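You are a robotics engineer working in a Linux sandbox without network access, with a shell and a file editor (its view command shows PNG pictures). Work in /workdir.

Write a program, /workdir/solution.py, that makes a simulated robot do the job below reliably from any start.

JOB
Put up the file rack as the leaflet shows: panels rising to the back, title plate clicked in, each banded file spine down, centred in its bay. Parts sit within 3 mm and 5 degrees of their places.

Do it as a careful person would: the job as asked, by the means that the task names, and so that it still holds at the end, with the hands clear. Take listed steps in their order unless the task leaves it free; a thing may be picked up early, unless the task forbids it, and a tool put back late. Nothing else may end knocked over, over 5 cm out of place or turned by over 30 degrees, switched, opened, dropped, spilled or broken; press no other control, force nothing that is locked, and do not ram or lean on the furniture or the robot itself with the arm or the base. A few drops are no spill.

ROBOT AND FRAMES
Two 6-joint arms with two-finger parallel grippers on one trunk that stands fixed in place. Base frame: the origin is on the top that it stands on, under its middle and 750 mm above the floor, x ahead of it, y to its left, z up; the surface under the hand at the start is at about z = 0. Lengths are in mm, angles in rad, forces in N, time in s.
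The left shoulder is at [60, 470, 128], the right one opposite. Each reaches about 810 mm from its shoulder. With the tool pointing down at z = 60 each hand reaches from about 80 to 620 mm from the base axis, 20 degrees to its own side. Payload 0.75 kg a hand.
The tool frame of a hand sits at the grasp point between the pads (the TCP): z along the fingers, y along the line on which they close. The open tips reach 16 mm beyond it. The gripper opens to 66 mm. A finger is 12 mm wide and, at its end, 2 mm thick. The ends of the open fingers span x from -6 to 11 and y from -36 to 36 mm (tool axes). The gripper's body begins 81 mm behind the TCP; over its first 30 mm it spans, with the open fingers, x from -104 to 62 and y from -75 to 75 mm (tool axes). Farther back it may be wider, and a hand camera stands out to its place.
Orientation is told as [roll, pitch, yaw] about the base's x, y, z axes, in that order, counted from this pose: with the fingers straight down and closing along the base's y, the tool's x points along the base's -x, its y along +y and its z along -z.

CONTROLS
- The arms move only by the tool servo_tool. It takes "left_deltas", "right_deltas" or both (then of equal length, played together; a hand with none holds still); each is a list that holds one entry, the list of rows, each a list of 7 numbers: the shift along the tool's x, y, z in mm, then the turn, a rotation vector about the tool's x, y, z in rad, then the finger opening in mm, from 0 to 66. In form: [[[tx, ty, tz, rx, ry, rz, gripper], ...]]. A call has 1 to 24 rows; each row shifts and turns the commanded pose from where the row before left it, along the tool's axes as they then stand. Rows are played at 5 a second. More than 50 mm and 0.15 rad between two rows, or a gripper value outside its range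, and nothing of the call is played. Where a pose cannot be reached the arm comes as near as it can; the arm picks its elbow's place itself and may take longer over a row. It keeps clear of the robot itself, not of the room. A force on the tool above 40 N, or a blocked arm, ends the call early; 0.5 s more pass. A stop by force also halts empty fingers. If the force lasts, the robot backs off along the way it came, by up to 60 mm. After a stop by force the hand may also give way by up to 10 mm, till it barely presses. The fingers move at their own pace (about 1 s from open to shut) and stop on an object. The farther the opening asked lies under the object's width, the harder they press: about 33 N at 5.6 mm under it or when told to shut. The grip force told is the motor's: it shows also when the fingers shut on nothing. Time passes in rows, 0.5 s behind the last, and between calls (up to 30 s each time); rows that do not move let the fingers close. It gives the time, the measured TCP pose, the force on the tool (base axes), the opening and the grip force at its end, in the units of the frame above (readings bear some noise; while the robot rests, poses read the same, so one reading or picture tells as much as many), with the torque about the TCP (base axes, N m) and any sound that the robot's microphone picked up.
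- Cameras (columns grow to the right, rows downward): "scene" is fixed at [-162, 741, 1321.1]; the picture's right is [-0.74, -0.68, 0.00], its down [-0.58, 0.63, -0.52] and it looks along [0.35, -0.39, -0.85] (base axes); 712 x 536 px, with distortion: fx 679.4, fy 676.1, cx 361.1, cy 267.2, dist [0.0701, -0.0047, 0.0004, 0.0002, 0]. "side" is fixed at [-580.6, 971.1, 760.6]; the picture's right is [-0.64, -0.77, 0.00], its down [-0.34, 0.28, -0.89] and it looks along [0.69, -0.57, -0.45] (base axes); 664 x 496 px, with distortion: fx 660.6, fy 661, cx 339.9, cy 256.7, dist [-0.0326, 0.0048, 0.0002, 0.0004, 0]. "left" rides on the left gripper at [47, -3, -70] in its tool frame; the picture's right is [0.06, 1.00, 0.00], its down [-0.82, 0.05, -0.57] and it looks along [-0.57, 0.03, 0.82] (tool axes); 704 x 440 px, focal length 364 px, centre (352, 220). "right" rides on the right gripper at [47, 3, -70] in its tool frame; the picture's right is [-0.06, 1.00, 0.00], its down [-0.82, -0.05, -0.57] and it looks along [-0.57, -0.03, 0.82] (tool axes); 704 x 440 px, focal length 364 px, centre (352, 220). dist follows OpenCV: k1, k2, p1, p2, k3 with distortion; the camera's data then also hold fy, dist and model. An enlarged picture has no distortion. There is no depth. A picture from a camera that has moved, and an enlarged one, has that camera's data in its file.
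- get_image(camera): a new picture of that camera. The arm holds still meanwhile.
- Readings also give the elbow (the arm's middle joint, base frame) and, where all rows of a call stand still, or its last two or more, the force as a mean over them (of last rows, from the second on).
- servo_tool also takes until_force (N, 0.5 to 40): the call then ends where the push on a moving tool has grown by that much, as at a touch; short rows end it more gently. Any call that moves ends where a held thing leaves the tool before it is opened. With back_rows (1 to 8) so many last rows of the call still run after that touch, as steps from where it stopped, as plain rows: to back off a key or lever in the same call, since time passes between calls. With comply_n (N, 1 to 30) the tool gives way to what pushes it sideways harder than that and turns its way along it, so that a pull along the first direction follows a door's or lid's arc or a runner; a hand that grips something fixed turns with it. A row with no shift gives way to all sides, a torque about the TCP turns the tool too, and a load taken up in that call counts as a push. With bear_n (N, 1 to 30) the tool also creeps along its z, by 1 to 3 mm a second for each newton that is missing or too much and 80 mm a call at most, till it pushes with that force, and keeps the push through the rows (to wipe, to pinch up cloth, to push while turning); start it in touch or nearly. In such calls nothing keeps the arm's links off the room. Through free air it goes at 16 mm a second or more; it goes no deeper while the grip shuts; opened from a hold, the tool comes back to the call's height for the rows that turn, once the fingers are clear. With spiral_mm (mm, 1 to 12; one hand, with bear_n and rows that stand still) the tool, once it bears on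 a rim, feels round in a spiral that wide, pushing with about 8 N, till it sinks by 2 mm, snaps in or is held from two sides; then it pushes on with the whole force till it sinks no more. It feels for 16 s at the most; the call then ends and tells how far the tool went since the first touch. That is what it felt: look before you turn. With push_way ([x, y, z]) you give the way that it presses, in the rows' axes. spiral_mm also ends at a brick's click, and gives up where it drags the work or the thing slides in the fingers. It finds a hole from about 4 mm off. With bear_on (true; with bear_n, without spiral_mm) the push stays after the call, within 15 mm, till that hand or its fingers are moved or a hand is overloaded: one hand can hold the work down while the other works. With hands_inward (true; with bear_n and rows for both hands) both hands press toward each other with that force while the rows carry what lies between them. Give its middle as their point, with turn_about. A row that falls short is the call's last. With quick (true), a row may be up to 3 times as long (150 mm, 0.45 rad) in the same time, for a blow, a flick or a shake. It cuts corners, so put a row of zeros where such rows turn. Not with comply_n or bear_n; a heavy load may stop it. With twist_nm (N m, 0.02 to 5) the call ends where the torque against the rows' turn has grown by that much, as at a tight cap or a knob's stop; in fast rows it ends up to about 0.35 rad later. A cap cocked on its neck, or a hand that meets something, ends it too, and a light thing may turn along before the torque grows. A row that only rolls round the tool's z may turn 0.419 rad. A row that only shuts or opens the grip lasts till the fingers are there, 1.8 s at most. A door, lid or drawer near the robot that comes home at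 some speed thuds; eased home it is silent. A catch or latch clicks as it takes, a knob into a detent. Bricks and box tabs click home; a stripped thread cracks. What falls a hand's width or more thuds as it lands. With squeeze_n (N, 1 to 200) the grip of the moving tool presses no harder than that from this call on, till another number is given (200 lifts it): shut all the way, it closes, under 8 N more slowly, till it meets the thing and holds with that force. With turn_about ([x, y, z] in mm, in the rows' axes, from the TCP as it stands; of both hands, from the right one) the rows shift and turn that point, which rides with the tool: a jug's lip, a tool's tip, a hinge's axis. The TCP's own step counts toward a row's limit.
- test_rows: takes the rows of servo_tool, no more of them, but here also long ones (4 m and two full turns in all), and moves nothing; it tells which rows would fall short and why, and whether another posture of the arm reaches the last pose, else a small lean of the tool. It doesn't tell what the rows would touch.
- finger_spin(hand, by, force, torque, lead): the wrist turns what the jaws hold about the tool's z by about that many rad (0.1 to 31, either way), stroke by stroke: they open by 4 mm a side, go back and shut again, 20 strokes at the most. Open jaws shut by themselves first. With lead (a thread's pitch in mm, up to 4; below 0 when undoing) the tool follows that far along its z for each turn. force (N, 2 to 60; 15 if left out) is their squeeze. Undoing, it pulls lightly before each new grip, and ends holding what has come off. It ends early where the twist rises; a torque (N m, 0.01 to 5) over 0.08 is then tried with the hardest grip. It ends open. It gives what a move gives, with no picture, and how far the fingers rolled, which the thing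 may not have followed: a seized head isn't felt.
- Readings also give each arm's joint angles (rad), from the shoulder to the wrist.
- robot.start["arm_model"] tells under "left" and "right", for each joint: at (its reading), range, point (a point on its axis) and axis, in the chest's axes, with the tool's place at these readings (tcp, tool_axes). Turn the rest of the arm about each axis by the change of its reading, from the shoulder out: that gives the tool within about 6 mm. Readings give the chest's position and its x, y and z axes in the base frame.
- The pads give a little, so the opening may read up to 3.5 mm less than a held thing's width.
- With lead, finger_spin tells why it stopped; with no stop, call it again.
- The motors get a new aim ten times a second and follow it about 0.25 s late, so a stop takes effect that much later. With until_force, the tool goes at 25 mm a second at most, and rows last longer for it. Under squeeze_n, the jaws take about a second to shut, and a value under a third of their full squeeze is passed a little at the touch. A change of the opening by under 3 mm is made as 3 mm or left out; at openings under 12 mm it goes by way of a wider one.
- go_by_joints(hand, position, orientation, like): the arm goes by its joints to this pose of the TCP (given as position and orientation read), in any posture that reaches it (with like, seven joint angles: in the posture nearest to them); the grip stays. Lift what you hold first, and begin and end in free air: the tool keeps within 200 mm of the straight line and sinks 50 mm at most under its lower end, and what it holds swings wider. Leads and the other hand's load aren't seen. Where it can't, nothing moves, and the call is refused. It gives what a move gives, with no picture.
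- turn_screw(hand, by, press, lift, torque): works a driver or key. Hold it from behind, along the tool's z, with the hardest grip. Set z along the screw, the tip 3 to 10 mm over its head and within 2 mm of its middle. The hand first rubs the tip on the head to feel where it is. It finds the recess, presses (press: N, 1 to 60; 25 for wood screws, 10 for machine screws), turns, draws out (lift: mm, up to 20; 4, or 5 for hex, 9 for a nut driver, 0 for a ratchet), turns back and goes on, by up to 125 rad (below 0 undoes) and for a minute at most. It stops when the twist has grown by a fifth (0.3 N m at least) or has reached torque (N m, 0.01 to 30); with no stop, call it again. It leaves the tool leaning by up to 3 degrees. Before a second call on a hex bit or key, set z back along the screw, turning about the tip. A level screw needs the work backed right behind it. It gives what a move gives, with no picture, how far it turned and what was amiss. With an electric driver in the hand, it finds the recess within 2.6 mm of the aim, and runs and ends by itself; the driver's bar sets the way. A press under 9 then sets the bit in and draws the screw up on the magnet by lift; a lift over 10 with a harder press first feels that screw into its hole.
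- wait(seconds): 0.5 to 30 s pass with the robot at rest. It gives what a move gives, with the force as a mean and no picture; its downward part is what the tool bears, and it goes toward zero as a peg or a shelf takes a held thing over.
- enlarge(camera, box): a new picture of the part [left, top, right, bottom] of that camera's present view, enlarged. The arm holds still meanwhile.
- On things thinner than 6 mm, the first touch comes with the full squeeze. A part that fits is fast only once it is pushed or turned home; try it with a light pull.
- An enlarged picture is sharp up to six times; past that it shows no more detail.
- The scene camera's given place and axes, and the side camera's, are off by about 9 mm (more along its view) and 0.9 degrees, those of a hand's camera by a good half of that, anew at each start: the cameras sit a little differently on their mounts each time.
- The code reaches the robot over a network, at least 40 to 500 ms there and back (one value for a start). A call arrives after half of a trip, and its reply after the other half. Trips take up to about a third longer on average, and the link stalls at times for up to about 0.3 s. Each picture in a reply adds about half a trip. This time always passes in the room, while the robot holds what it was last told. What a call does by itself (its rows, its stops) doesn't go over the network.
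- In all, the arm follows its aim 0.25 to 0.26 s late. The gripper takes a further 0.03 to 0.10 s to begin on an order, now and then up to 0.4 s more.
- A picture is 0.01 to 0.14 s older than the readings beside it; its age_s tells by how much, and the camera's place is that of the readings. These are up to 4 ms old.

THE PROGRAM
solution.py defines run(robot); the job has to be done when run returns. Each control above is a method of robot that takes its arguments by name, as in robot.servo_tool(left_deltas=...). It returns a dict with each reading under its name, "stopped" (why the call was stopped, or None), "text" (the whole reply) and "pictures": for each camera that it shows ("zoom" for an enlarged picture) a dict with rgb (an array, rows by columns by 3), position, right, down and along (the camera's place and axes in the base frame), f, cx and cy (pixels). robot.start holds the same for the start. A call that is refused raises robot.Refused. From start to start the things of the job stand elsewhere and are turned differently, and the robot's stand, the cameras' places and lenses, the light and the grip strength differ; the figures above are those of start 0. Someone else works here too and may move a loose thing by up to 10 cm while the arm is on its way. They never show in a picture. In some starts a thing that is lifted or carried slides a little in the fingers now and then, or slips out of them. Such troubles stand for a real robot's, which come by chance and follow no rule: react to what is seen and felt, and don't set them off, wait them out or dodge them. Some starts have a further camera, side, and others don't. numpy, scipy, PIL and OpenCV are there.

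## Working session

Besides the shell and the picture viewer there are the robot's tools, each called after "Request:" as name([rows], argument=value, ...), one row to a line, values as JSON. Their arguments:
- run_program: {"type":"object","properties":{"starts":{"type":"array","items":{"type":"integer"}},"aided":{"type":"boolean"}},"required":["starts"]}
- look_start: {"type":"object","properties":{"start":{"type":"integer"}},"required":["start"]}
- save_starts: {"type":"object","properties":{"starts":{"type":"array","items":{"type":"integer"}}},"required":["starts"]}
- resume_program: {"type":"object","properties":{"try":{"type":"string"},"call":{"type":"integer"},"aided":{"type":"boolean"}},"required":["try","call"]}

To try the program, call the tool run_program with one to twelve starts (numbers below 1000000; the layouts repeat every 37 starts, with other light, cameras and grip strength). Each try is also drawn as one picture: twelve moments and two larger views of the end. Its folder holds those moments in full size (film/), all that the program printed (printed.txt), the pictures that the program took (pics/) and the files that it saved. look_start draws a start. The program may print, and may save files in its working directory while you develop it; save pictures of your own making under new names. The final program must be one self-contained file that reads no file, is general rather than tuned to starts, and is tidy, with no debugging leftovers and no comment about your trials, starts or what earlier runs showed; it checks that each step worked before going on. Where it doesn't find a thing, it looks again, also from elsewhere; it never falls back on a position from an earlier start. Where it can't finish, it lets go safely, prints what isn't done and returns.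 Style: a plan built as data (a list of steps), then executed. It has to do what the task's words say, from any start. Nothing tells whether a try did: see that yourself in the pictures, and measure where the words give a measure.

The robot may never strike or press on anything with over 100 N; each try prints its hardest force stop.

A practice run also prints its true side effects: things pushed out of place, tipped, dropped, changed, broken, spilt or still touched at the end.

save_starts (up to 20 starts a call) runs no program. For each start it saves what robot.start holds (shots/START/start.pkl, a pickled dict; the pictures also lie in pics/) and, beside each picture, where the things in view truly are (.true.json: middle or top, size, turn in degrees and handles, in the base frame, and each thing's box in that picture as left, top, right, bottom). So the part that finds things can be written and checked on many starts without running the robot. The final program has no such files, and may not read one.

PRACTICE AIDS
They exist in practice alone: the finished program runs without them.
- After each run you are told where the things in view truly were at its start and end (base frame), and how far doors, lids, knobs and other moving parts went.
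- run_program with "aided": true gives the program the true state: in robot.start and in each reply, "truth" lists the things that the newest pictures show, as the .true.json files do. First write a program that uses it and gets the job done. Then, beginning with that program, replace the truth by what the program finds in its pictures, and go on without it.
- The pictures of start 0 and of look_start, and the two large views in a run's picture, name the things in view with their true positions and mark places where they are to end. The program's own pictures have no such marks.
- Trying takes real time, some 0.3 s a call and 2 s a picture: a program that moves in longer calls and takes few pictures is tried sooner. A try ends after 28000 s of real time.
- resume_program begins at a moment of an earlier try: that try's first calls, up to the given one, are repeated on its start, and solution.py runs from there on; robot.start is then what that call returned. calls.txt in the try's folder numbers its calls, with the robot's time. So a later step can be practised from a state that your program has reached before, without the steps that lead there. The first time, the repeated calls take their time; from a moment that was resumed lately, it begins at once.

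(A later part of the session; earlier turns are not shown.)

Request:
run_program(starts=[55,57,38,101,102,103,104,105], aided=true)

```text
start 55: the program ran to its end; ended at 1133 s after 592 calls; force stops 0; side effects: none; picture: runs/028_start55/film.png
truly, at the start (base frame, mm): slotted rack base middle [320.0, 10.0, 14.0], turned -90.0 degrees; lowest rack panel middle [345.0, 286.0, 50.0], turned -90.0 degrees; low rack panel middle [345.0, 418.0, 60.0], turned -90.0 degrees; medium rack panel middle [345.0, 242.0, 70.0], turned -90.0 degrees; tall rack panel middle [345.0, 374.0, 80.0], turned -90.0 degrees; tallest rack panel middle [345.0, 336.0, 90.0], turned -90.0 degrees; blue banded file middle [338.0, -299.0, 126.0], turned -90.0 degrees; orange banded file middle [338.0, -191.0, 126.0], turned -90.0 degrees; purple banded file middle [338.0, -353.0, 126.0], turned -90.0 degrees; yellow banded file middle [338.0, -245.0, 126.0], turned -90.0 degrees; title plate middle [220.0, 330.0, 25.0], turned -90.0 degrees; panel holder middle [315.0, 330.0, 10.0], turned -90.0 degrees; file rack leaflet middle [554.0, 280.0, 133.0], turned -90.0 degrees; folder stand middle [338.0, -272.0, 25.0], turned -90.0 degrees; document envelope middle [694.0, -34.0, 186.0], turned -88.0 degrees; document envelope middle [718.0, -33.0, 181.0], turned -88.0 degrees
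truly, at the end (base frame, mm): slotted rack base middle [320.0, 40.0, 14.0], turned -91.0 degrees; lowest rack panel middle [260.0, 41.0, 53.0], turned 179.0 degrees; low rack panel middle [300.0, 41.0, 63.0], turned 179.0 degrees; medium rack panel middle [340.0, 39.0, 73.0], turned 179.0 degrees; tall rack panel middle [380.0, 39.0, 83.0], turned 179.0 degrees; tallest rack panel middle [419.0, 39.0, 93.0], turned 179.0 degrees; blue banded file middle [280.0, 39.0, 146.0], turned -1.0 degrees; orange banded file middle [320.0, 39.0, 146.0], turned -1.0 degrees; purple banded file middle [359.0, 38.0, 146.0], turned -1.0 degrees; yellow banded file middle [400.0, 39.0, 146.0], turned -1.0 degrees; title plate middle [216.0, 42.0, 33.0], turned -91.0 degrees; dusting cloth middle [333.0, -618.0, 83.0], its own corners [[461.0, -602.0, 75.0], [450.0, -587.0, 80.0], [452.0, -584.0, 86.0], [451.0, -610.0, 91.0]], 27% lying open; panel holder middle [315.0, 330.0, 10.0], turned -90.0 degrees; folder stand middle [338.0, -272.0, 25.0], turned -90.0 degrees; black-spined folder middle [416.0, -629.0, 54.0], turned -98.0 degrees; sky-blue folder middle [439.0, -629.0, 68.0], turned -98.0 degrees
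truly, parts that move: black-spined folder cover turns from 0 (shut) to 182 (open) degrees: -0 at the start, -0 to -0 on the way, -0 at the end; stationery drawer slides from 0 (shut) to 270 (open) mm: 0 at the start, 0 to 0 on the way, 0 at the end
Could not put in the 170 mm panel: the left arm was stopped: no way there.
Could not put in the purple file: the purple file or the base is not where it should be.
Could not put in the blue file: the blue file or the base is not where it should be.
The rack is put up.

start 57: the program ran to its end; ended at 1070 s after 581 calls; force stops 0; side effects: none; picture: runs/028_start57/film.png
truly, at the start (base frame, mm): slotted rack base middle [320.0, 210.0, 14.0], turned -90.0 degrees; lowest rack panel middle [345.0, 486.0, 50.0], turned -90.0 degrees; low rack panel middle [345.0, 618.0, 60.0], turned -90.0 degrees; medium rack panel middle [345.0, 442.0, 70.0], turned -90.0 degrees; tall rack panel middle [345.0, 574.0, 80.0], turned -90.0 degrees; tallest rack panel middle [345.0, 536.0, 90.0], turned -90.0 degrees; blue banded file middle [374.0, -99.0, 126.0], turned -85.0 degrees; orange banded file middle [365.0, 9.0, 126.0], turned -85.0 degrees; purple banded file middle [379.0, -153.0, 126.0], turned -85.0 degrees; yellow banded file middle [370.0, -45.0, 126.0], turned -85.0 degrees; title plate middle [220.0, 530.0, 25.0], turned -90.0 degrees; dusting cloth middle [333.0, -418.0, 83.0], its own corners [[461.0, -401.0, 75.0], [450.0, -387.0, 80.0], [452.0, -384.0, 86.0], [452.0, -410.0, 91.0]], 27% lying open; panel holder middle [315.0, 530.0, 10.0], turned -90.0 degrees; black-spined folder cover middle [411.0, -442.0, 63.0], turned to -0.0 degrees (shut 0.0, open 182.0); sky-blue folder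 cover middle [433.0, -441.0, 71.0], turned to -0.0 degrees (shut 0.0, open 182.0); video adapter box flap middle [319.0, -672.0, 118.0], turned to 0.0 degrees (shut 0.0, open 165.0)
truly, at the end (base frame, mm): slotted rack base middle [320.0, 243.0, 14.0], turned -90.0 degrees; lowest rack panel middle [260.0, 243.0, 53.0], turned 180.0 degrees; low rack panel middle [300.0, 242.0, 63.0], turned 180.0 degrees; medium rack panel middle [339.0, 242.0, 73.0], turned 180.0 degrees; tall rack panel middle [380.0, 242.0, 83.0], turned 180.0 degrees; tallest rack panel middle [420.0, 243.0, 93.0], turned 180.0 degrees; blue banded file middle [280.0, 242.0, 146.0], turned -1.0 degrees; orange banded file middle [320.0, 243.0, 146.0], turned -1.0 degrees; purple banded file middle [359.0, 242.0, 146.0], turned 0.0 degrees; yellow banded file middle [399.0, 242.0, 146.0], turned 0.0 degrees; title plate middle [216.0, 243.0, 33.0], turned -91.0 degrees; dusting cloth middle [333.0, -418.0, 83.0], its own corners [[461.0, -401.0, 75.0], [450.0, -387.0, 80.0], [452.0, -384.0, 86.0], [452.0, -410.0, 91.0]], 27% lying open; black-spined folder cover middle [411.0, -442.0, 63.0], turned to -0.0 degrees (shut 0.0, open 182.0); sky-blue folder cover middle [433.0, -441.0, 71.0], turned to -0.0 degrees (shut 0.0, open 182.0); black-spined folder middle [416.0, -429.0, 54.0], turned -98.0 degrees; sky-blue folder middle [439.0, -428.0, 68.0], turned -98.0 degrees
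truly, parts that move: black-spined folder cover turns from 0 (shut) to 182 (open) degrees: -0 at the start, -0 to -0 on the way, -0 at the end; sky-blue folder cover turns from 0 (shut) to 182 (open) degrees: -0 at the start, -0 to -0 on the way, -0 at the end; video adapter box flap turns from 0 (shut) to 165 (open) degrees: 0 at the start, 0 to 0 on the way, 0 at the end; stationery drawer slides from 0 (shut) to 270 (open) mm: 0 at the start, 0 to 0 on the way, 0 at the end
Could not put in the yellow file: the left arm was stopped: stopped in row 7 (left hand): the held thing left the tool; the comman
The rack is put up.

start 38: the program ran to its end; ended at 1117 s after 569 calls; force stops 0; side effects: none; picture: runs/028_start38/film.png
truly, at the start (base frame, mm): slotted rack base middle [320.0, 110.0, 14.0], turned -90.0 degrees; lowest rack panel middle [345.0, 386.0, 50.0], turned -90.0 degrees; low rack panel middle [345.0, 518.0, 60.0], turned -90.0 degrees; medium rack panel middle [345.0, 342.0, 70.0], turned -90.0 degrees; tall rack panel middle [345.0, 474.0, 80.0], turned -90.0 degrees; tallest rack panel middle [345.0, 436.0, 90.0], turned -90.0 degrees; blue banded file middle [351.0, -200.0, 126.0], turned -101.0 degrees; orange banded file middle [371.0, -94.0, 126.0], turned -101.0 degrees; purple banded file middle [341.0, -253.0, 126.0], turned -101.0 degrees; yellow banded file middle [361.0, -147.0, 126.0], turned -101.0 degrees; title plate middle [220.0, 430.0, 25.0], turned -90.0 degrees; dusting cloth middle [333.0, -518.0, 83.0], its own corners [[461.0, -501.0, 75.0], [450.0, -487.0, 80.0], [452.0, -484.0, 86.0], [452.0, -510.0, 91.0]], 27% lying open; panel holder middle [315.0, 430.0, 10.0], turned -90.0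 degrees; file rack leaflet middle [554.0, 380.0, 133.0], turned -90.0 degrees; black-spined folder cover middle [411.0, -542.0, 63.0], turned to -0.0 degrees (shut 0.0, open 182.0); sky-blue folder cover middle [433.0, -541.0, 71.0], turned to -0.0 degrees (shut 0.0, open 182.0)
truly, at the end (base frame, mm): slotted rack base middle [318.0, 150.0, 14.0], turned -90.0 degrees; lowest rack panel middle [258.0, 150.0, 53.0], turned 180.0 degrees; low rack panel middle [298.0, 150.0, 63.0], turned 180.0 degrees; medium rack panel middle [338.0, 150.0, 73.0], turned 179.0 degrees; tall rack panel middle [378.0, 150.0, 83.0], turned 180.0 degrees; tallest rack panel middle [418.0, 149.0, 93.0], turned 180.0 degrees; blue banded file middle [277.0, 150.0, 146.0], turned 0.0 degrees; orange banded file middle [318.0, 150.0, 146.0], turned -1.0 degrees; purple banded file middle [357.0, 149.0, 146.0], turned -1.0 degrees; yellow banded file middle [397.0, 149.0, 146.0], turned 0.0 degrees; title plate middle [214.0, 151.0, 33.0], turned -91.0 degrees; dusting cloth middle [333.0, -518.0, 83.0], its own corners [[461.0, -501.0, 75.0], [450.0, -487.0, 80.0], [452.0, -484.0, 86.0], [452.0, -510.0, 91.0]], 27% lying open; panel holder middle [314.0, 430.0, 10.0], turned -90.0 degrees; black-spined folder cover middle [411.0, -542.0, 63.0], turned to -0.0 degrees (shut 0.0, open 182.0); black-spined folder middle [416.0, -529.0, 54.0], turned -98.0 degrees; sky-blue folder cover middle [433.0, -541.0, 71.0], turned to -0.0 degrees (shut 0.0, open 182.0)
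truly, parts that move: black-spined folder cover turns from 0 (shut) to 182 (open) degrees: -0 at the start, -0 to -0 on the way, -0 at the end; sky-blue folder cover turns from 0 (shut) to 182 (open) degrees: -0 at the start, -0 to -0 on the way, -0 at the end; stationery drawer slides from 0 (shut) to 270 (open) mm: 0 at the start, 0 to 0 on the way, 0 at the end
Could not put in the blue file: the blue file or the base is not where it should be.
The rack is put up.

start 101: the program ran to its end; ended at 1193 s after 672 calls; force stops 0; side effects: none; picture: runs/028_start101/film.png
truly, at the start (base frame, mm): slotted rack base middle [314.0, 105.0, 14.0], turned -91.0 degrees; lowest rack panel middle [345.0, 386.0, 50.0], turned -90.0 degrees; low rack panel middle [345.0, 518.0, 60.0], turned -90.0 degrees; medium rack panel middle [345.0, 342.0, 70.0], turned -90.0 degrees; tall rack panel middle [345.0, 474.0, 80.0], turned -90.0 degrees; tallest rack panel middle [345.0, 436.0, 90.0], turned -90.0 degrees; blue banded file middle [363.0, -199.0, 126.0], turned -101.0 degrees; orange banded file middle [383.0, -93.0, 126.0], turned -101.0 degrees; purple banded file middle [353.0, -253.0, 126.0], turned -101.0 degrees; yellow banded file middle [373.0, -146.0, 126.0], turned -101.0 degrees; title plate middle [220.0, 430.0, 25.0], turned -90.0 degrees; dusting cloth middle [333.0, -518.0, 83.0], its own corners [[461.0, -501.0, 75.0], [450.0, -487.0, 80.0], [452.0, -484.0, 86.0], [452.0, -510.0, 91.0]], 27% lying open; black-spined folder cover middle [411.0, -542.0, 63.0], turned to -0.0 degrees (shut 0.0, open 182.0); sky-blue folder cover middle [433.0, -541.0, 71.0], turned to -0.0 degrees (shut 0.0, open 182.0); panel holder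 middle [315.0, 430.0, 10.0], turned -90.0 degrees; sky-blue folder middle [439.0, -528.0, 68.0], turned -98.0 degrees
truly, at the end (base frame, mm): slotted rack base middle [314.0, 145.0, 14.0], turned -91.0 degrees; lowest rack panel middle [254.0, 146.0, 53.0], turned 179.0 degrees; low rack panel middle [294.0, 145.0, 63.0], turned 179.0 degrees; medium rack panel middle [334.0, 145.0, 73.0], turned 179.0 degrees; tall rack panel middle [374.0, 144.0, 83.0], turned 179.0 degrees; tallest rack panel middle [414.0, 143.0, 93.0], turned 179.0 degrees; blue banded file middle [276.0, 142.0, 146.0], turned -2.0 degrees; orange banded file middle [314.0, 144.0, 146.0], turned -1.0 degrees; purple banded file middle [354.0, 144.0, 146.0], turned -1.0 degrees; yellow banded file middle [395.0, 143.0, 146.0], turned -1.0 degrees; title plate middle [210.0, 147.0, 33.0], turned -91.0 degrees; dusting cloth middle [333.0, -518.0, 83.0], its own corners [[461.0, -501.0, 75.0], [450.0, -487.0, 80.0], [452.0, -484.0, 86.0], [452.0, -510.0, 91.0]], 27% lying open; panel holder middle [315.0, 430.0, 10.0], turned -90.0 degrees; black-spined folder cover middle [411.0, -542.0, 63.0], turned to -0.0 degrees (shut 0.0, open 182.0); black-spined folder middle [416.0, -529.0, 54.0], turned -98.0 degrees; sky-blue folder cover middle [433.0, -541.0, 71.0], turned to -0.0 degrees (shut 0.0, open 182.0)
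truly, parts that move: black-spined folder cover turns from 0 (shut) to 182 (open) degrees: -0 at the start, -0 to -0 on the way, -0 at the end; sky-blue folder cover turns from 0 (shut) to 182 (open) degrees: -0 at the start, -0 to -0 on the way, -0 at the end; stationery drawer slides from 0 (shut) to 270 (open) mm: 0 at the start, 0 to 0 on the way, 0 at the end
Could not put in the orange file: the orange file or the base is not where it should be.
Could not put in the orange file: the orange file does not stand in the middle of its bay.
Could not put in the orange file: the orange file or the base is not where it should be.
Could not put in the blue file: the blue file or the base is not where it should be.
Could not put in the blue file: the blue file or the base is not where it should be.
Could not put in the blue file: the blue file or the base is not where it should be.
Could not put in the blue file: the blue file or the base is not where it should be.

start 102: the program ran to its end; ended at 1102 s after 647 calls; force stops 0; side effects: none; picture: runs/028_start102/film.png
truly, at the start (base frame, mm): slotted rack base middle [318.0, 200.0, 14.0], turned -88.0 degrees; lowest rack panel middle [345.0, 486.0, 50.0], turned -90.0 degrees; low rack panel middle [345.0, 618.0, 60.0], turned -90.0 degrees; medium rack panel middle [345.0, 442.0, 70.0], turned -90.0 degrees; tall rack panel middle [345.0, 574.0, 80.0], turned -90.0 degrees; tallest rack panel middle [345.0, 536.0, 90.0], turned -90.0 degrees; blue banded file middle [393.0, -104.0, 126.0], turned -82.0 degrees; orange banded file middle [379.0, 3.0, 126.0], turned -82.0 degrees; purple banded file middle [400.0, -158.0, 126.0], turned -82.0 degrees; yellow banded file middle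 [386.0, -51.0, 126.0], turned -82.0 degrees; title plate middle [220.0, 530.0, 25.0], turned -90.0 degrees; dusting cloth middle [333.0, -418.0, 83.0], its own corners [[461.0, -401.0, 75.0], [450.0, -387.0, 80.0], [452.0, -384.0, 86.0], [452.0, -410.0, 91.0]], 27% lying open; black-spined folder cover middle [411.0, -442.0, 63.0], turned to -0.0 degrees (shut 0.0, open 182.0); sky-blue folder cover middle [433.0, -441.0, 71.0], turned to -0.0 degrees (shut 0.0, open 182.0); video adapter box flap middle [319.0, -672.0, 118.0], turned to 0.0 degrees (shut 0.0, open 165.0); sky-blue folder middle [439.0, -428.0, 68.0], turned -98.0 degrees
truly, at the end (base frame, mm): slotted rack base middle [317.0, 232.0, 14.0], turned -89.0 degrees; lowest rack panel middle [257.0, 231.0, 53.0], turned -179.0 degrees; low rack panel middle [297.0, 231.0, 63.0], turned -179.0 degrees; medium rack panel middle [337.0, 232.0, 73.0], turned -179.0 degrees; tall rack panel middle [377.0, 233.0, 83.0], turned -179.0 degrees; tallest rack panel middle [417.0, 233.0, 93.0], turned -179.0 degrees; blue banded file middle [271.0, 231.0, 146.0], turned 1.0 degrees; orange banded file middle [313.0, 232.0, 146.0], turned 2.0 degrees; purple banded file middle [355.0, 233.0, 146.0], turned 1.0 degrees; yellow banded file middle [393.0, 233.0, 146.0], turned 2.0 degrees; title plate middle [213.0, 231.0, 33.0], turned -89.0 degrees; dusting cloth middle [333.0, -418.0, 83.0], its own corners [[461.0, -401.0, 75.0], [450.0, -387.0, 80.0], [452.0, -384.0, 86.0], [452.0, -410.0, 91.0]], 27% lying open; black-spined folder cover middle [411.0, -442.0, 63.0], turned to -0.0 degrees (shut 0.0, open 182.0); sky-blue folder cover middle [433.0, -441.0, 71.0], turned to -0.0 degrees (shut 0.0, open 182.0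); sky-blue folder middle [439.0, -428.0, 68.0], turned -98.0 degrees; black-spined folder middle [416.0, -429.0, 54.0], turned -98.0 degrees
truly, parts that move: black-spined folder cover turns from 0 (shut) to 182 (open) degrees: -0 at the start, -0 to -0 on the way, -0 at the end; sky-blue folder cover turns from 0 (shut) to 182 (open) degrees: -0 at the start, -0 to -0 on the way, -0 at the end; video adapter box flap turns from 0 (shut) to 165 (open) degrees: 0 at the start, 0 to 0 on the way, 0 at the end; stationery drawer slides from 0 (shut) to 270 (open) mm: 0 at the start, 0 to 0 on the way, 0 at the end
Could not put in the 170 mm panel: the 170 mm panel or the base is not where it should be.
Could not put in the orange file: the orange file or the base is not where it should be.
The rack is put up.

start 103: the program ran to its end; ended at 970 s after 507 calls; force stops 0; side effects: none; picture: runs/028_start103/film.png
truly, at the start (base frame, mm): slotted rack base middle [314.0, 215.0, 14.0], turned -88.0 degrees; lowest rack panel middle [345.0, 486.0, 50.0], turned -90.0 degrees; low rack panel middle [345.0, 618.0, 60.0], turned -90.0 degrees; medium rack panel middle [345.0, 442.0, 70.0], turned -90.0 degrees; tall rack panel middle [345.0, 574.0, 80.0], turned -90.0 degrees; tallest rack panel middle [345.0, 536.0, 90.0], turned -90.0 degrees; blue banded file middle [347.0, -140.0, 126.0], turned -87.0 degrees; orange banded file middle [341.0, -32.0, 126.0], turned -87.0 degrees; purple banded file middle [349.0, -194.0, 126.0], turned -87.0 degrees; yellow banded file middle [344.0, -86.0, 126.0], turned -87.0 degrees; title plate middle [220.0, 530.0, 25.0], turned -90.0 degrees; dusting cloth middle [333.0, -418.0,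 83.0], its own corners [[461.0, -401.0, 75.0], [450.0, -387.0, 80.0], [452.0, -384.0, 86.0], [452.0, -410.0, 91.0]], 27% lying open; black-spined folder cover middle [411.0, -442.0, 63.0], turned to -0.0 degrees (shut 0.0, open 182.0); video adapter box flap middle [319.0, -672.0, 118.0], turned to 0.0 degrees (shut 0.0, open 165.0); sky-blue folder cover middle [433.0, -441.0, 71.0], turned to -0.0 degrees (shut 0.0, open 182.0); sky-blue folder middle [439.0, -428.0, 68.0], turned -98.0 degrees
truly, at the end (base frame, mm): slotted rack base middle [314.0, 214.0, 14.0], turned -88.0 degrees; lowest rack panel middle [254.0, 211.0, 53.0], turned -178.0 degrees; low rack panel middle [294.0, 213.0, 63.0], turned -178.0 degrees; medium rack panel middle [336.0, 215.0, 73.0], turned -178.0 degrees; tall rack panel middle [374.0, 216.0, 83.0], turned -178.0 degrees; tallest rack panel middle [415.0, 218.0, 93.0], turned -178.0 degrees; blue banded file middle [275.0, 212.0, 146.0], turned 2.0 degrees; orange banded file middle [314.0, 214.0, 146.0], turned 2.0 degrees; purple banded file middle [355.0, 216.0, 146.0], turned 2.0 degrees; yellow banded file middle [395.0, 216.0, 146.0], turned 2.0 degrees; title plate middle [210.0, 210.0, 33.0], turned -88.0 degrees; dusting cloth middle [333.0, -418.0, 83.0], its own corners [[461.0, -401.0, 75.0], [450.0, -387.0, 80.0], [452.0, -384.0, 86.0], [452.0, -410.0, 91.0]], 27% lying open; black-spined folder cover middle [411.0, -442.0, 63.0], turned to -0.0 degrees (shut 0.0, open 182.0); sky-blue folder cover middle [433.0, -441.0, 71.0], turned to -0.0 degrees (shut 0.0, open 182.0); sky-blue folder middle [439.0, -428.0, 68.0], turned -98.0 degrees; black-spined folder middle [416.0, -429.0, 54.0], turned -98.0 degrees
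truly, parts that move: black-spined folder cover turns from 0 (shut) to 182 (open) degrees: -0 at the start, -0 to -0 on the way, -0 at the end; video adapter box flap turns from 0 (shut) to 165 (open) degrees: 0 at the start, 0 to 0 on the way, 0 at the end; sky-blue folder cover turns from 0 (shut) to 182 (open) degrees: -0 at the start, -0 to -0 on the way, -0 at the end; stationery drawer slides from 0 (shut) to 270 (open) mm: 0 at the start, 0 to 0 on the way, 0 at the end
The rack is put up.

start 104: the program ran to its end; ended at 299 s after 157 calls; force stops 0; side effects: none; picture: runs/028_start104/film.png
truly, at the start (base frame, mm): slotted rack base middle [320.0, 210.0, 14.0], turned -90.0 degrees; lowest rack panel middle [345.0, 486.0, 50.0], turned -90.0 degrees; low rack panel middle [345.0, 618.0, 60.0], turned -90.0 degrees; medium rack panel middle [345.0, 442.0, 70.0], turned -90.0 degrees; tall rack panel middle [345.0, 574.0, 80.0], turned -90.0 degrees; tallest rack panel middle [345.0, 536.0, 90.0], turned -90.0 degrees; blue banded file middle [384.0, -110.0, 126.0], turned -73.0 degrees; orange banded file middle [353.0, -6.0, 126.0], turned -73.0 degrees; purple banded file middle [400.0, -161.0, 126.0], turned -73.0 degrees; yellow banded file middle [369.0, -58.0, 126.0], turned -73.0 degrees; title plate middle [220.0, 530.0, 25.0], turned -90.0 degrees; dusting cloth middle [333.0, -418.0, 83.0], its own corners [[461.0, -401.0, 75.0], [450.0, -387.0, 80.0], [452.0, -384.0, 86.0], [452.0, -410.0, 91.0]], 27% lying open; panel holder middle [315.0, 530.0, 10.0], turned -90.0 degrees; black-spined folder cover middle [411.0, -442.0, 63.0], turned to -0.0 degrees (shut 0.0, open 182.0); sky-blue folder cover middle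 [433.0, -441.0, 71.0], turned to -0.0 degrees (shut 0.0, open 182.0); video adapter box flap middle [319.0, -672.0, 118.0], turned to 0.0 degrees (shut 0.0, open 165.0)
truly, at the end (base frame, mm): slotted rack base middle [319.0, 243.0, 14.0], turned -90.0 degrees; lowest rack panel middle [345.0, 486.0, 50.0], turned -90.0 degrees; low rack panel middle [345.0, 618.0, 60.0], turned -90.0 degrees; medium rack panel middle [345.0, 442.0, 70.0], turned -90.0 degrees; tall rack panel middle [345.0, 574.0, 80.0], turned -90.0 degrees; tallest rack panel middle [477.0, 244.0, 86.0], turned -179.0 degrees; blue banded file middle [384.0, -110.0, 126.0], turned -73.0 degrees; orange banded file middle [353.0, -6.0, 126.0], turned -73.0 degrees; purple banded file middle [400.0, -161.0, 126.0], turned -73.0 degrees; yellow banded file middle [369.0, -58.0, 126.0], turned -73.0 degrees; title plate middle [220.0, 530.0, 25.0], turned -90.0 degrees; dusting cloth middle [333.0, -418.0, 83.0], its own corners [[461.0, -401.0, 75.0], [450.0, -387.0, 80.0], [452.0, -384.0, 86.0], [452.0, -410.0, 91.0]], 27% lying open; black-spined folder cover middle [411.0, -442.0, 63.0], turned to -0.0 degrees (shut 0.0, open 182.0); sky-blue folder cover middle [433.0, -441.0, 71.0], turned to -0.0 degrees (shut 0.0, open 182.0); sky-blue folder middle [439.0, -428.0, 68.0], turned -98.0 degrees; black-spined folder middle [416.0, -429.0, 54.0], turned -98.0 degrees
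truly, parts that move: black-spined folder cover turns from 0 (shut) to 182 (open) degrees: -0 at the start, -0 to -0 on the way, -0 at the end; sky-blue folder cover turns from 0 (shut) to 182 (open) degrees: -0 at the start, -0 to -0 on the way, -0 at the end; video adapter box flap turns from 0 (shut) to 165 (open) degrees: 0 at the start, 0 to 0 on the way, 0 at the end; stationery drawer slides from 0 (shut) to 270 (open) mm: 0 at the start, 0 to 0 on the way, 0 at the end
Could not put in the 170 mm panel: the 170 mm panel or the base is not where it should be.
Could not put in the 170 mm panel: the 170 mm panel is not to be found.
Could not put in the 170 mm panel: the 170 mm panel is not to be found.
Could not put in the 170 mm panel: the 170 mm panel is not to be found.

start 105: the program ran to its end; ended at 1258 s after 744 calls; force stops 0; side effects: none; picture: runs/028_start105/film.png
truly, at the start (base frame, mm): slotted rack base middle [320.0, 210.0, 14.0], turned -90.0 degrees; lowest rack panel middle [345.0, 486.0, 50.0], turned -90.0 degrees; low rack panel middle [345.0, 618.0, 60.0], turned -90.0 degrees; medium rack panel middle [345.0, 442.0, 70.0], turned -90.0 degrees; tall rack panel middle [345.0, 574.0, 80.0], turned -90.0 degrees; tallest rack panel middle [345.0, 536.0, 90.0], turned -90.0 degrees; blue banded file middle [390.0, -124.0, 126.0], turned -80.0 degrees; orange banded file middle [372.0, -18.0, 126.0], turned -80.0 degrees; purple banded file middle [399.0, -178.0, 126.0], turned -80.0 degrees; yellow banded file middle [381.0, -71.0, 126.0], turned -80.0 degrees; title plate middle [220.0, 530.0, 25.0], turned -90.0 degrees; dusting cloth middle [333.0, -418.0, 83.0], its own corners [[461.0, -401.0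, 75.0], [450.0, -387.0, 80.0], [452.0, -384.0, 86.0], [452.0, -410.0, 91.0]], 27% lying open; black-spined folder cover middle [411.0, -442.0, 63.0], turned to -0.0 degrees (shut 0.0, open 182.0); sky-blue folder cover middle [433.0, -441.0, 71.0], turned to -0.0 degrees (shut 0.0, open 182.0); video adapter box flap middle [319.0, -672.0, 118.0], turned to 0.0 degrees (shut 0.0, open 165.0); sky-blue folder middle [439.0, -428.0, 68.0], turned -98.0 degrees
truly, at the end (base frame, mm): slotted rack base middle [319.0, 217.0, 14.0], turned -90.0 degrees; lowest rack panel middle [259.0, 216.0, 53.0], turned 180.0 degrees; low rack panel middle [299.0, 216.0, 63.0], turned 180.0 degrees; medium rack panel middle [339.0, 217.0, 73.0], turned -180.0 degrees; tall rack panel middle [379.0, 217.0, 83.0], turned -180.0 degrees; tallest rack panel middle [418.0, 217.0, 93.0], turned 180.0 degrees; blue banded file middle [136.0, 127.0, 118.0], turned 3.0 degrees; orange banded file middle [317.0, 216.0, 146.0], turned 1.0 degrees; purple banded file middle [359.0, 216.0, 146.0], turned 0.0 degrees; yellow banded file middle [399.0, 216.0, 146.0], turned 0.0 degrees; title plate middle [215.0, 217.0, 33.0], turned -90.0 degrees; dusting cloth middle [333.0, -418.0, 83.0], its own corners [[461.0, -401.0, 75.0], [450.0, -387.0, 80.0], [452.0, -384.0, 86.0], [452.0, -410.0, 91.0]], 27% lying open; black-spined folder cover middle [411.0, -442.0, 63.0], turned to -0.0 degrees (shut 0.0, open 182.0); sky-blue folder cover middle [433.0, -441.0, 71.0], turned to -0.0 degrees (shut 0.0, open 182.0); sky-blue folder middle [439.0, -428.0, 68.0], turned -98.0 degrees; black-spined folder middle [416.0, -429.0, 54.0], turned -98.0 degrees
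truly, parts that move: black-spined folder cover turns from 0 (shut) to 182 (open) degrees: -0 at the start, -0 to -0 on the way, -0 at the end; sky-blue folder cover turns from 0 (shut) to 182 (open) degrees: -0 at the start, -0 to -0 on the way, -0 at the end; video adapter box flap turns from 0 (shut) to 165 (open) degrees: 0 at the start, 0 to 0 on the way, 0 at the end; stationery drawer slides from 0 (shut) to 270 (open) mm: 0 at the start, 0 to 0 on the way, 0 at the end
Could not put in the 170 mm panel: the 170 mm panel or the base is not where it should be.
Could not put in the orange file: the orange file does not stand in the middle of its bay.
Could not put in the blue file: the blue file or the base is not where it should be.
Could not put in the blue file: the blue file does not stand in the middle of its bay.
Could not put in the blue file: the blue file does not stand in the middle of its bay.
Could not put in the blue file: the blue file or the base is not where it should be.
```

```bash
cd /workdir; for s in 102 104 105; do echo START $s; grep -A14 "put in the 170 mm panel 0" runs/028_start$s/dev.txt | cut -c1-150; done; echo; grep -A5 "put in the 170 mm panel 0" runs/028_start55/dev.txt | cut -c1-250;  grep -A9 "put in the yellow file 0" runs/028_start57/dev.txt | cut -c1-170
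```

```text
START 102
== put in the 170 mm panel 0 70 143.3 24
  hover [1.] 170 mm sh 0.00/1.00 err [-2.7 -1.2  0.1] t4
  post base sh 0.99/0.99 err [-0.6  1.4]
  watch 170 mm sh 0.99/0.94 err [ 5.   3.1 -2. ] t4 fault [-6.02  6.16 49.03] [-0.54 -4.31 -0.21]
    enter [ 4.14  0.48 22.78] [ 5.16  2.03 17.16] [ 5.16  2.03 17.16]
    in [ 1.31 10.8  16.26]
  watch 170 mm sh 0.99/0.46 err [-5.6 -6.  -6.6] t5 lean 5 fault [-1.23 -5.52  0.4 ] [ 3.79 -1.43 -0.12]
Could not put in the 170 mm panel: the 170 mm panel or the base is not where it should be.
== put in the 170 mm panel 1 100 190.5 26
  post base sh 0.86/0.86 err [-0.6  1.2]
  watch 170 mm sh 0.98/0.98 err [ 0.1 -0.2  1.1] t5 fault [-6.62  0.29  8.13] [-1.21 -5.79 -0.48]
  post base sh 0.99/0.99 err [-0.5  1.2]
  post base sh 0.98/0.98 err [-0.6  1.3]
  watch 170 mm sh 0.97/0.98 err [1.1 0.8 0.7] t4 fault [-2.8   2.16 51.67] [ 0.16 -3.71  0.09]
    enter [ 3.61 -0.35 23.15] [ 3.32  0.58 15.81] [ 3.32  0.58 15.81]
START 104
== put in the 170 mm panel 0 67 142.3 22
  hover [0.97] 170 mm sh 0.00/0.97 err [ 3.6 -0.2 -0.3] t4
  post base sh 0.99/0.99 err [ 0.9 -3.2]
  watch 170 mm sh 0.98/0.91 err [ 4.3  3.1 -2.7] t3 fault [-4.81  3.35 48.32] [-0.16 -3.74  0.13]
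    enter [ 4.58 -0.45 23.07] [ 5.12  0.95 17.25] [ 5.12  0.95 17.25]
    in [ 1.53  9.16 16.5 ]
  watch 170 mm sh 0.98/0.34 err [-61.2  -0.6   7.3] t45 lean 45 fault [-0.01 -3.22  0.26] [ 2.21  0.84 -0.04]
Could not put in the 170 mm panel: the 170 mm panel or the base is not where it should be.
== put in the 170 mm panel 1 99 196.3 25
  post base sh 0.85/0.85 err [ 1.  -3.1]
  watch 170 mm sh 0.96/0.41 err [-51.9  -7.2  27.9] t45 fault [ 6.65  6.04 20.91] [-4.69  3.57 -0.45]
  found 170 mm sh 0.00/0.43 err [-136.7  292.9   10.2] t45
  found 170 mm sh 0.00/0.51 err [-130.9  289.1   -7.6] t45
Could not put in the 170 mm panel: the 170 mm panel is not to be found.
== put in the 170 mm panel 2 118 229.4 28
START 105
== put in the 170 mm panel 0 68 136.0 23
  hover [1.] 170 mm sh 0.00/1.00 err [-2.1  2.  -0.1] t4
  post base sh 0.99/0.99 err [-0.8  1.1]
  watch 170 mm sh 0.97/0.88 err [ 3.8  3.7 -2.1] t4 fault [-3.17  3.85 47.87] [-0.01 -4.42 -0.05]
    enter [ 3.3  -0.63 22.95] [ 7.65  0.8  15.76] [ 7.65  0.8  15.76]
    in [-2.83 10.17 15.87]
  watch 170 mm sh 0.96/0.37 err [ 9.1 10.9 -9.1] t10 lean 10 fault [-0.36  5.1  -0.11] [-3.47  0.1   0.05]
Could not put in the 170 mm panel: the 170 mm panel or the base is not where it should be.
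== put in the 170 mm panel 1 95 180.2 26
  post base sh 0.89/0.89 err [-0.9  0.8]
  watch 170 mm sh 0.97/0.91 err [ 0.7  1.6 -0.2] t10 fault [ 9.07 -3.35  8.84] [ 0.91  8.93 -0.53]
  post base sh 0.99/0.99 err [-0.6  0.9]
  post base sh 0.99/0.99 err [-0.8  1. ]
  watch 170 mm sh 0.98/0.94 err [ 4.3  2.6 -1.9] t3 fault [-3.03  4.33 48.11] [-0.15 -3.03  0.58]
    enter [ 3.82  0.34 23.15] [ 5.19  1.36 16.94] [ 5.19  1.36 16.94]

== put in the 170 mm panel 0 73 155.5 20
  hover [1.] 170 mm sh 0.00/1.00 err [-3.3  0.2 -0.6] t4
  post base sh 0.94/0.94 err [2.3 5. ]
  watch 170 mm sh 0.94/0.88 err [0.8 0.5 1.1] t3 fault [-9.05  0.72 44.08] [0.26 2.99 0.61]
  watch 170 mm sh 0.94/0.92 err [ 3.6  2.3 -2.2] t4 fault [-4.88  4.58 36.83] [ 0.39 -3.85 -0.2 ]
    enter [ 4.77 -0.13 24.42] [ 5.12  0.37 17.25] [ 5.12  0.37 17.25]
== put in the yellow file 0 284 532.0 57
  hover [1.] yellow sh 0.00/1.00 err [0.  0.7 0.2] t0
   #295 ['stopped in row 7 (left hand): the held thing left the tool; the commanded pose is now the measured one']
Could not put in the yellow file: the left arm was stopped: stopped in row 7 (left hand): the held thing left the tool; the commanded pose is now the measured one.
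== put in the yellow file 1 299 558.1 59
  desk yellow sh 0.00/0.90 err [ 0.8 -2.2 -0.5] t0
  hover [1.] yellow sh 0.00/1.00 err [ 0.8 -2.5  0.3] t0
  post base sh 1.00/1.00 err [5.  1.2]
  watch yellow sh 0.96/0.95 err [ 0.6 -0.9  1.2] t1 fault [16.73  1.53 38.75] [ 0.82 -0.09 -0.16]
    down [-1.87 -1.87  1.35] [-0.33  0.52 -0.08]
```

```bash
cd /workdir && for s in 55 38 101 102 105; do echo START $s; grep -E "watch (yel|pur|ora|blu)|Could not put in the (yel|pur|ora|blu)" runs/028_start$s/dev.txt | sed -E 's/lean [0-9]+ //; s/Could not put in the [a-z]+ file: /   X /; s/\] \[.*/]/' | cut -c9-100 | awk '{printf "%s\n",$0}' | grep -E -B1 -A1 "^.{0,12}$|X|sh 0\.[0-7]|/0\.[0-7]|file" | head -24; done
```

```text
START 55
purple sh 0.91/0.97 err [ 1.8 -0.   2.4] t1 fault [ 7.31  1.26 37.92]
purple sh 0.88/0.70 err [-4.8 -6.2  3.4] t0 fault [-6.81  5.77 17.87]
 purple file or the base is not where it should be.
purple sh 0.97/1.00 err [-0.1  1.7  0.8] t0 fault [-1.    1.09 56.27]
--
orange sh 0.96/0.98 err [ 0.2  0.4 -0.4] t0 fault [-0.62 -0.25  0.05]
blue f sh 0.82/0.73 err [ 2.3 -1.2 -2.9] t1 fault [21.47 -0.12 37.56]
 blue file or the base is not where it should be.
blue f sh 0.92/0.99 err [-0.3 -0.6  1.2] t1 fault [21.98  2.53 41.69]
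START 38
blue f sh 0.99/0.97 err [ 1.3 -0.6 -0.5] t1 fault [-0.75 -1.3  -0.01]
blue f sh 0.73/0.86 err [ 3.4 -0.2 -0.5] t0 fault [-0.44 -3.38  0.04]
blue f sh 0.72/0.68 err [ 3.2  0.8 -0.5] t1 fault [0.69 0.78 0.01]
 blue file or the base is not where it should be.
blue f sh 0.97/0.99 err [ 1.1 -0.9  0.8] t1 fault [-0.88  2.93 42.33]
START 101
orange sh 0.97/0.85 err [0.9 0.8 1. ] t1 fault [-0.23  2.13 20.51]
orange sh 0.69/0.96 err [ 1.4 -0.1 -0.5] t1 fault [-1.02 -1.47 -0.01]
 orange file or the base is not where it should be.
orange sh 0.97/0.86 err [ 1.8  0.4 -1.2] t1 fault [-1.51 -2.8  42.29]
--
orange sh 0.88/0.85 err [ 2.8 -0.1 -0.5] t1 fault [-0.01 -2.76  0.  ]
orange sh 0.73/0.87 err [ 3.4  1.8 -0.5] t0 fault [ 0.85 -1.38 -0.02]
orange sh 0.72/0.98 err [ 6.5  0.4 -0.5] t0 fault [-0.5  -5.53 -0.01]
 orange file does not stand in the middle of its bay.
orange sh 0.98/0.98 err [ 0.   0.9 -0.3] t0 fault [-0.12  0.98  0.22]
orange sh 0.82/0.75 err [3.6 0.5 0.1] t0 fault [ 2.55 -1.57 21.55]
 orange file or the base is not where it should be.
orange sh 0.99/0.98 err [1.2 0.9 0.2] t1 fault [ 0.94 -1.22 58.68]
--
blue f sh 0.97/0.97 err [ 0.7 -0.1  0.7] t1 fault [17.87  3.76 43.16]
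blue f sh 0.66/0.88 err [-0.8  0.4 -0.5] t0 fault [-1.81  0.72  0.  ]
 blue file or the base is not where it should be.
blue f sh 0.99/0.91 err [0.6 1.4 0.9] t0 fault [ 0.46 -1.57 41.43]
blue f sh 0.70/0.94 err [ 0.9  0.9 -0.5] t0 fault [-3.25  0.03  0.  ]
blue f sh 0.69/0.93 err [ 1.4 -0.1 -0.5] t1 fault [-1.24 -1.42  0.  ]
 blue file or the base is not where it should be.
blue f sh 0.95/0.98 err [0.5 1.6 1. ] t1 fault [-0.3  -1.51 43.54]
blue f sh 0.71/0.93 err [ 0.7  0.5 -0.5] t0 fault [-2.87  1.22  0.02]
blue f sh 0.65/0.90 err [ 2.9  2.  -0.5] t0 fault [ 0.92 -2.84  0.  ]
START 102
yellow sh 0.89/0.97 err [ 3.3  0.  -0.5] t0 fault [-0.42 -1.27  0.  ]
yellow sh 0.71/0.87 err [ 4.  -0.7 -0.5] t0 fault [-1.17 -1.03  0.01]
yellow sh 0.72/0.89 err [ 4.3 -0.4 -0.5] t0 fault [-0.77 -0.29  0.01]
purple sh 0.82/0.83 err [-4.3 -8.6  9.5] t0 fault [ 5.78  4.22 45.03]
purple sh 0.88/0.79 err [ 1.1 -0.3  2.5] t0 fault [ 7.89 -5.24 14.04]
purple sh 0.92/0.79 err [ 2.4 -0.9 -0.5] t0 fault [-0.67 -3.36 -0.01]
purple sh 0.82/0.76 err [ 2.5 -0.7 -0.5] t0 fault [-0.39 -0.52  0.  ]
purple sh 0.88/0.75 err [ 3.4 -0.7 -0.5] t0 fault [-0.41 -0.45  0.01]
orange sh 0.88/0.80 err [ 5.8 -1.  -4.9] t0 fault [14.86 -6.03 33.59]
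orange sh 0.86/0.77 err [ 6.9 -0.8 -7.8] t0 fault [ 0.16 -0.93 16.67]
orange sh 0.91/0.83 err [ 4.8 -1.1 -3.5] t0 fault [-0.03  2.22 -0.01]
orange sh 0.86/0.86 err [ 4.  -1.2 -0.5] t0 fault [-1.18  2.05  0.01]
orange sh 0.88/0.77 err [ 2.7 -0.1 -0.5] t0 fault [-0.14  0.27 -0.  ]
orange sh 0.76/0.71 err [ 2.2 -0.5 -0.5] t0 fault [-0.47  1.77 -0.01]
 orange file or the base is not where it should be.
orange sh 0.98/0.99 err [ 1.6 -0.3  0. ] t0 fault [-0.26  2.36  0.54]
--
orange sh 0.86/0.86 err [ 3.7  0.4 -0.5] t0 fault [ 0.41 -0.7   0.01]
orange sh 0.86/0.78 err [ 3.4 -0.3 -0.5] t0 fault [-0.25  0.65  0.  ]
orange sh 0.76/0.80 err [ 2.8 -0.3 -0.5] t0 fault [-0.25  1.21  0.01]
blue f sh 0.88/0.87 err [ 6.1 -0.6  1.4] t0 fault [22.98 -5.44 39.93]
blue f sh 0.85/0.86 err [ 6.6 -0.7 -0.5] t0 fault [-1.04 -0.59  0.03]
blue f sh 0.78/0.87 err [ 5.8 -0.7 -0.5] t0 fault [-0.92  0.22  0.03]
START 105
orange sh 0.87/0.89 err [ 3.3  0.7 -0.5] t0 fault [-0.29 -2.32  0.01]
 orange file does not stand in the middle of its bay.
orange sh 0.81/0.93 err [ 1.1  0.4 -0.1] t0 fault [-0.55 -0.06  0.44]
--
blue f sh 0.90/0.87 err [ 4.6 -0.8  2.9] t1 fault [17.22 -0.62 34.43]
blue f sh 0.64/0.93 err [ 6.1  1.  -0.5] t0 fault [ 0.01 -2.09  0.  ]
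 blue file or the base is not where it should be.
blue f sh 0.81/0.88 err [ 1.1 -1.1  3.3] t0 fault [-0.89  2.86 42.81]
blue f sh 0.92/0.93 err [ 0.8 -3.3 -0.5] t1 fault [-3.3   0.17 -0.04]
blue f sh 0.91/0.76 err [ 1.  -3.1 -0.5] t2 fault [-1.03  0.01 -0.02]
blue f sh 0.90/0.87 err [ 1.  -3.2 -0.5] t0 fault [-1.21 -2.96 -0.01]
 blue file does not stand in the middle of its bay.
blue f sh 0.91/0.98 err [ 1.  -0.   0.3] t0 fault [ 2.   -3.    0.82]
--
blue f sh 0.88/0.94 err [ 5.4 -1.1 -0.5] t1 fault [-0.12 -1.41  0.02]
blue f sh 0.71/0.96 err [ 3.3 -1.2 -0.5] t0 fault [-0.43  1.67  0.01]
blue f sh 0.84/0.86 err [ 9.5 -1.6 -0.5] t0 fault [-1.71 -4.52 -0.02]
 blue file does not stand in the middle of its bay.
blue f sh 0.90/0.95 err [ 4.9 -0.6 -2.3] t0 fault [-0.49  0.07 -1.79]
blue f sh 0.80/0.83 err [  5.2   0.1 -22.1] t1 fault [ 1.02 -2.16  0.4 ]
blue f sh 0.84/0.76 err [  2.7   0.3 -32.7] t0 fault [0.17 3.27 5.82]
blue f sh 0.81/0.80 err [  7.1  -1.7 -26.5] t0 fault [-0.86 -4.15 -0.  ]
blue f sh 0.68/0.91 err [ 11.3  -1.9 -20.5] t0 fault [ 0.01 -4.32 -0.  ]
 blue file or the base is not where it should be.
```

```bash
cd /workdir; ls; wc -l src/*; cat mk.py; cat ed.py
```

```text
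cams.py
d2.pkl
dev.py
dry.py
dryall.sh
e1.py
e2.py
e3.py
e4.py
e5.py
e6.py
e7.py
ed.py
kin0.py
lib0.py
m.png
m2.png
met.pkl
mk.py
mont.py
mounts.pkl
o0.txt
o1.txt
pics
plt.py
pnp.pkl
runs
seq.pkl
shots
solution.py
src
src_v4
src_v5
src_v6
start0
t.py
t1.py
t10.py
t11.py
t2.py
t3.py
t4.py
t5.py
t6.py
t7.py
t8.py
t9.py
tab.py
th.pkl
vis0.py
   97 src/a_geom.py
   89 src/a_solid.py
  211 src/b_arm.py
  173 src/c_view.py
  129 src/d_things.py
   72 src/e_calib.py
  172 src/f_desk.py
  180 src/g_survey.py
  494 src/h_job.py
   69 src/x_dev.py
 1686 total
"""mk.py [run call [until]]: build solution.py, with a saved state if given"""
import sys,glob,pickle,base64,zlib
s=''.join(open(f).read() for f in sorted(glob.glob('/workdir/src/[a-x]*.py')))
if len(sys.argv)>1:
    st=pickle.loads(pickle.load(open(f'/workdir/runs/{sys.argv[1]}/states.pkl','rb'))[int(sys.argv[2])])
    if len(sys.argv)>3: st['until']=sys.argv[3]
    print(st['name'],st['attempt'])
    s+='\nimport base64,zlib\nSTATE=pickle.loads(zlib.decompress(base64.b64decode(%r)))\n'%base64.b64encode(zlib.compress(pickle.dumps(st)))
    s+="for p in STATE['start']['pictures'].values(): p['rgb']=np.zeros(p['rgb'],np.uint8)\n"
    if glob.glob('/workdir/extra.py'): s+=open('/workdir/extra.py').read()
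open('/workdir/solution.py','w').write(s)
def sub(f,a,b,n=1):
    s=open('/workdir/src/'+f).read(); assert s.count(a)>=1,(f,a); assert n==0 or s.count(a)==n,(f,a,s.count(a)); open('/workdir/src/'+f,'w').write(s.replace(a,b))
def cut(f,a,b,new):
    s=open('/workdir/src/'+f).read(); i=s.index(a); j=s.index(b,i) if b else len(s); open('/workdir/src/'+f,'w').write(s[:i]+new+s[j:])
```

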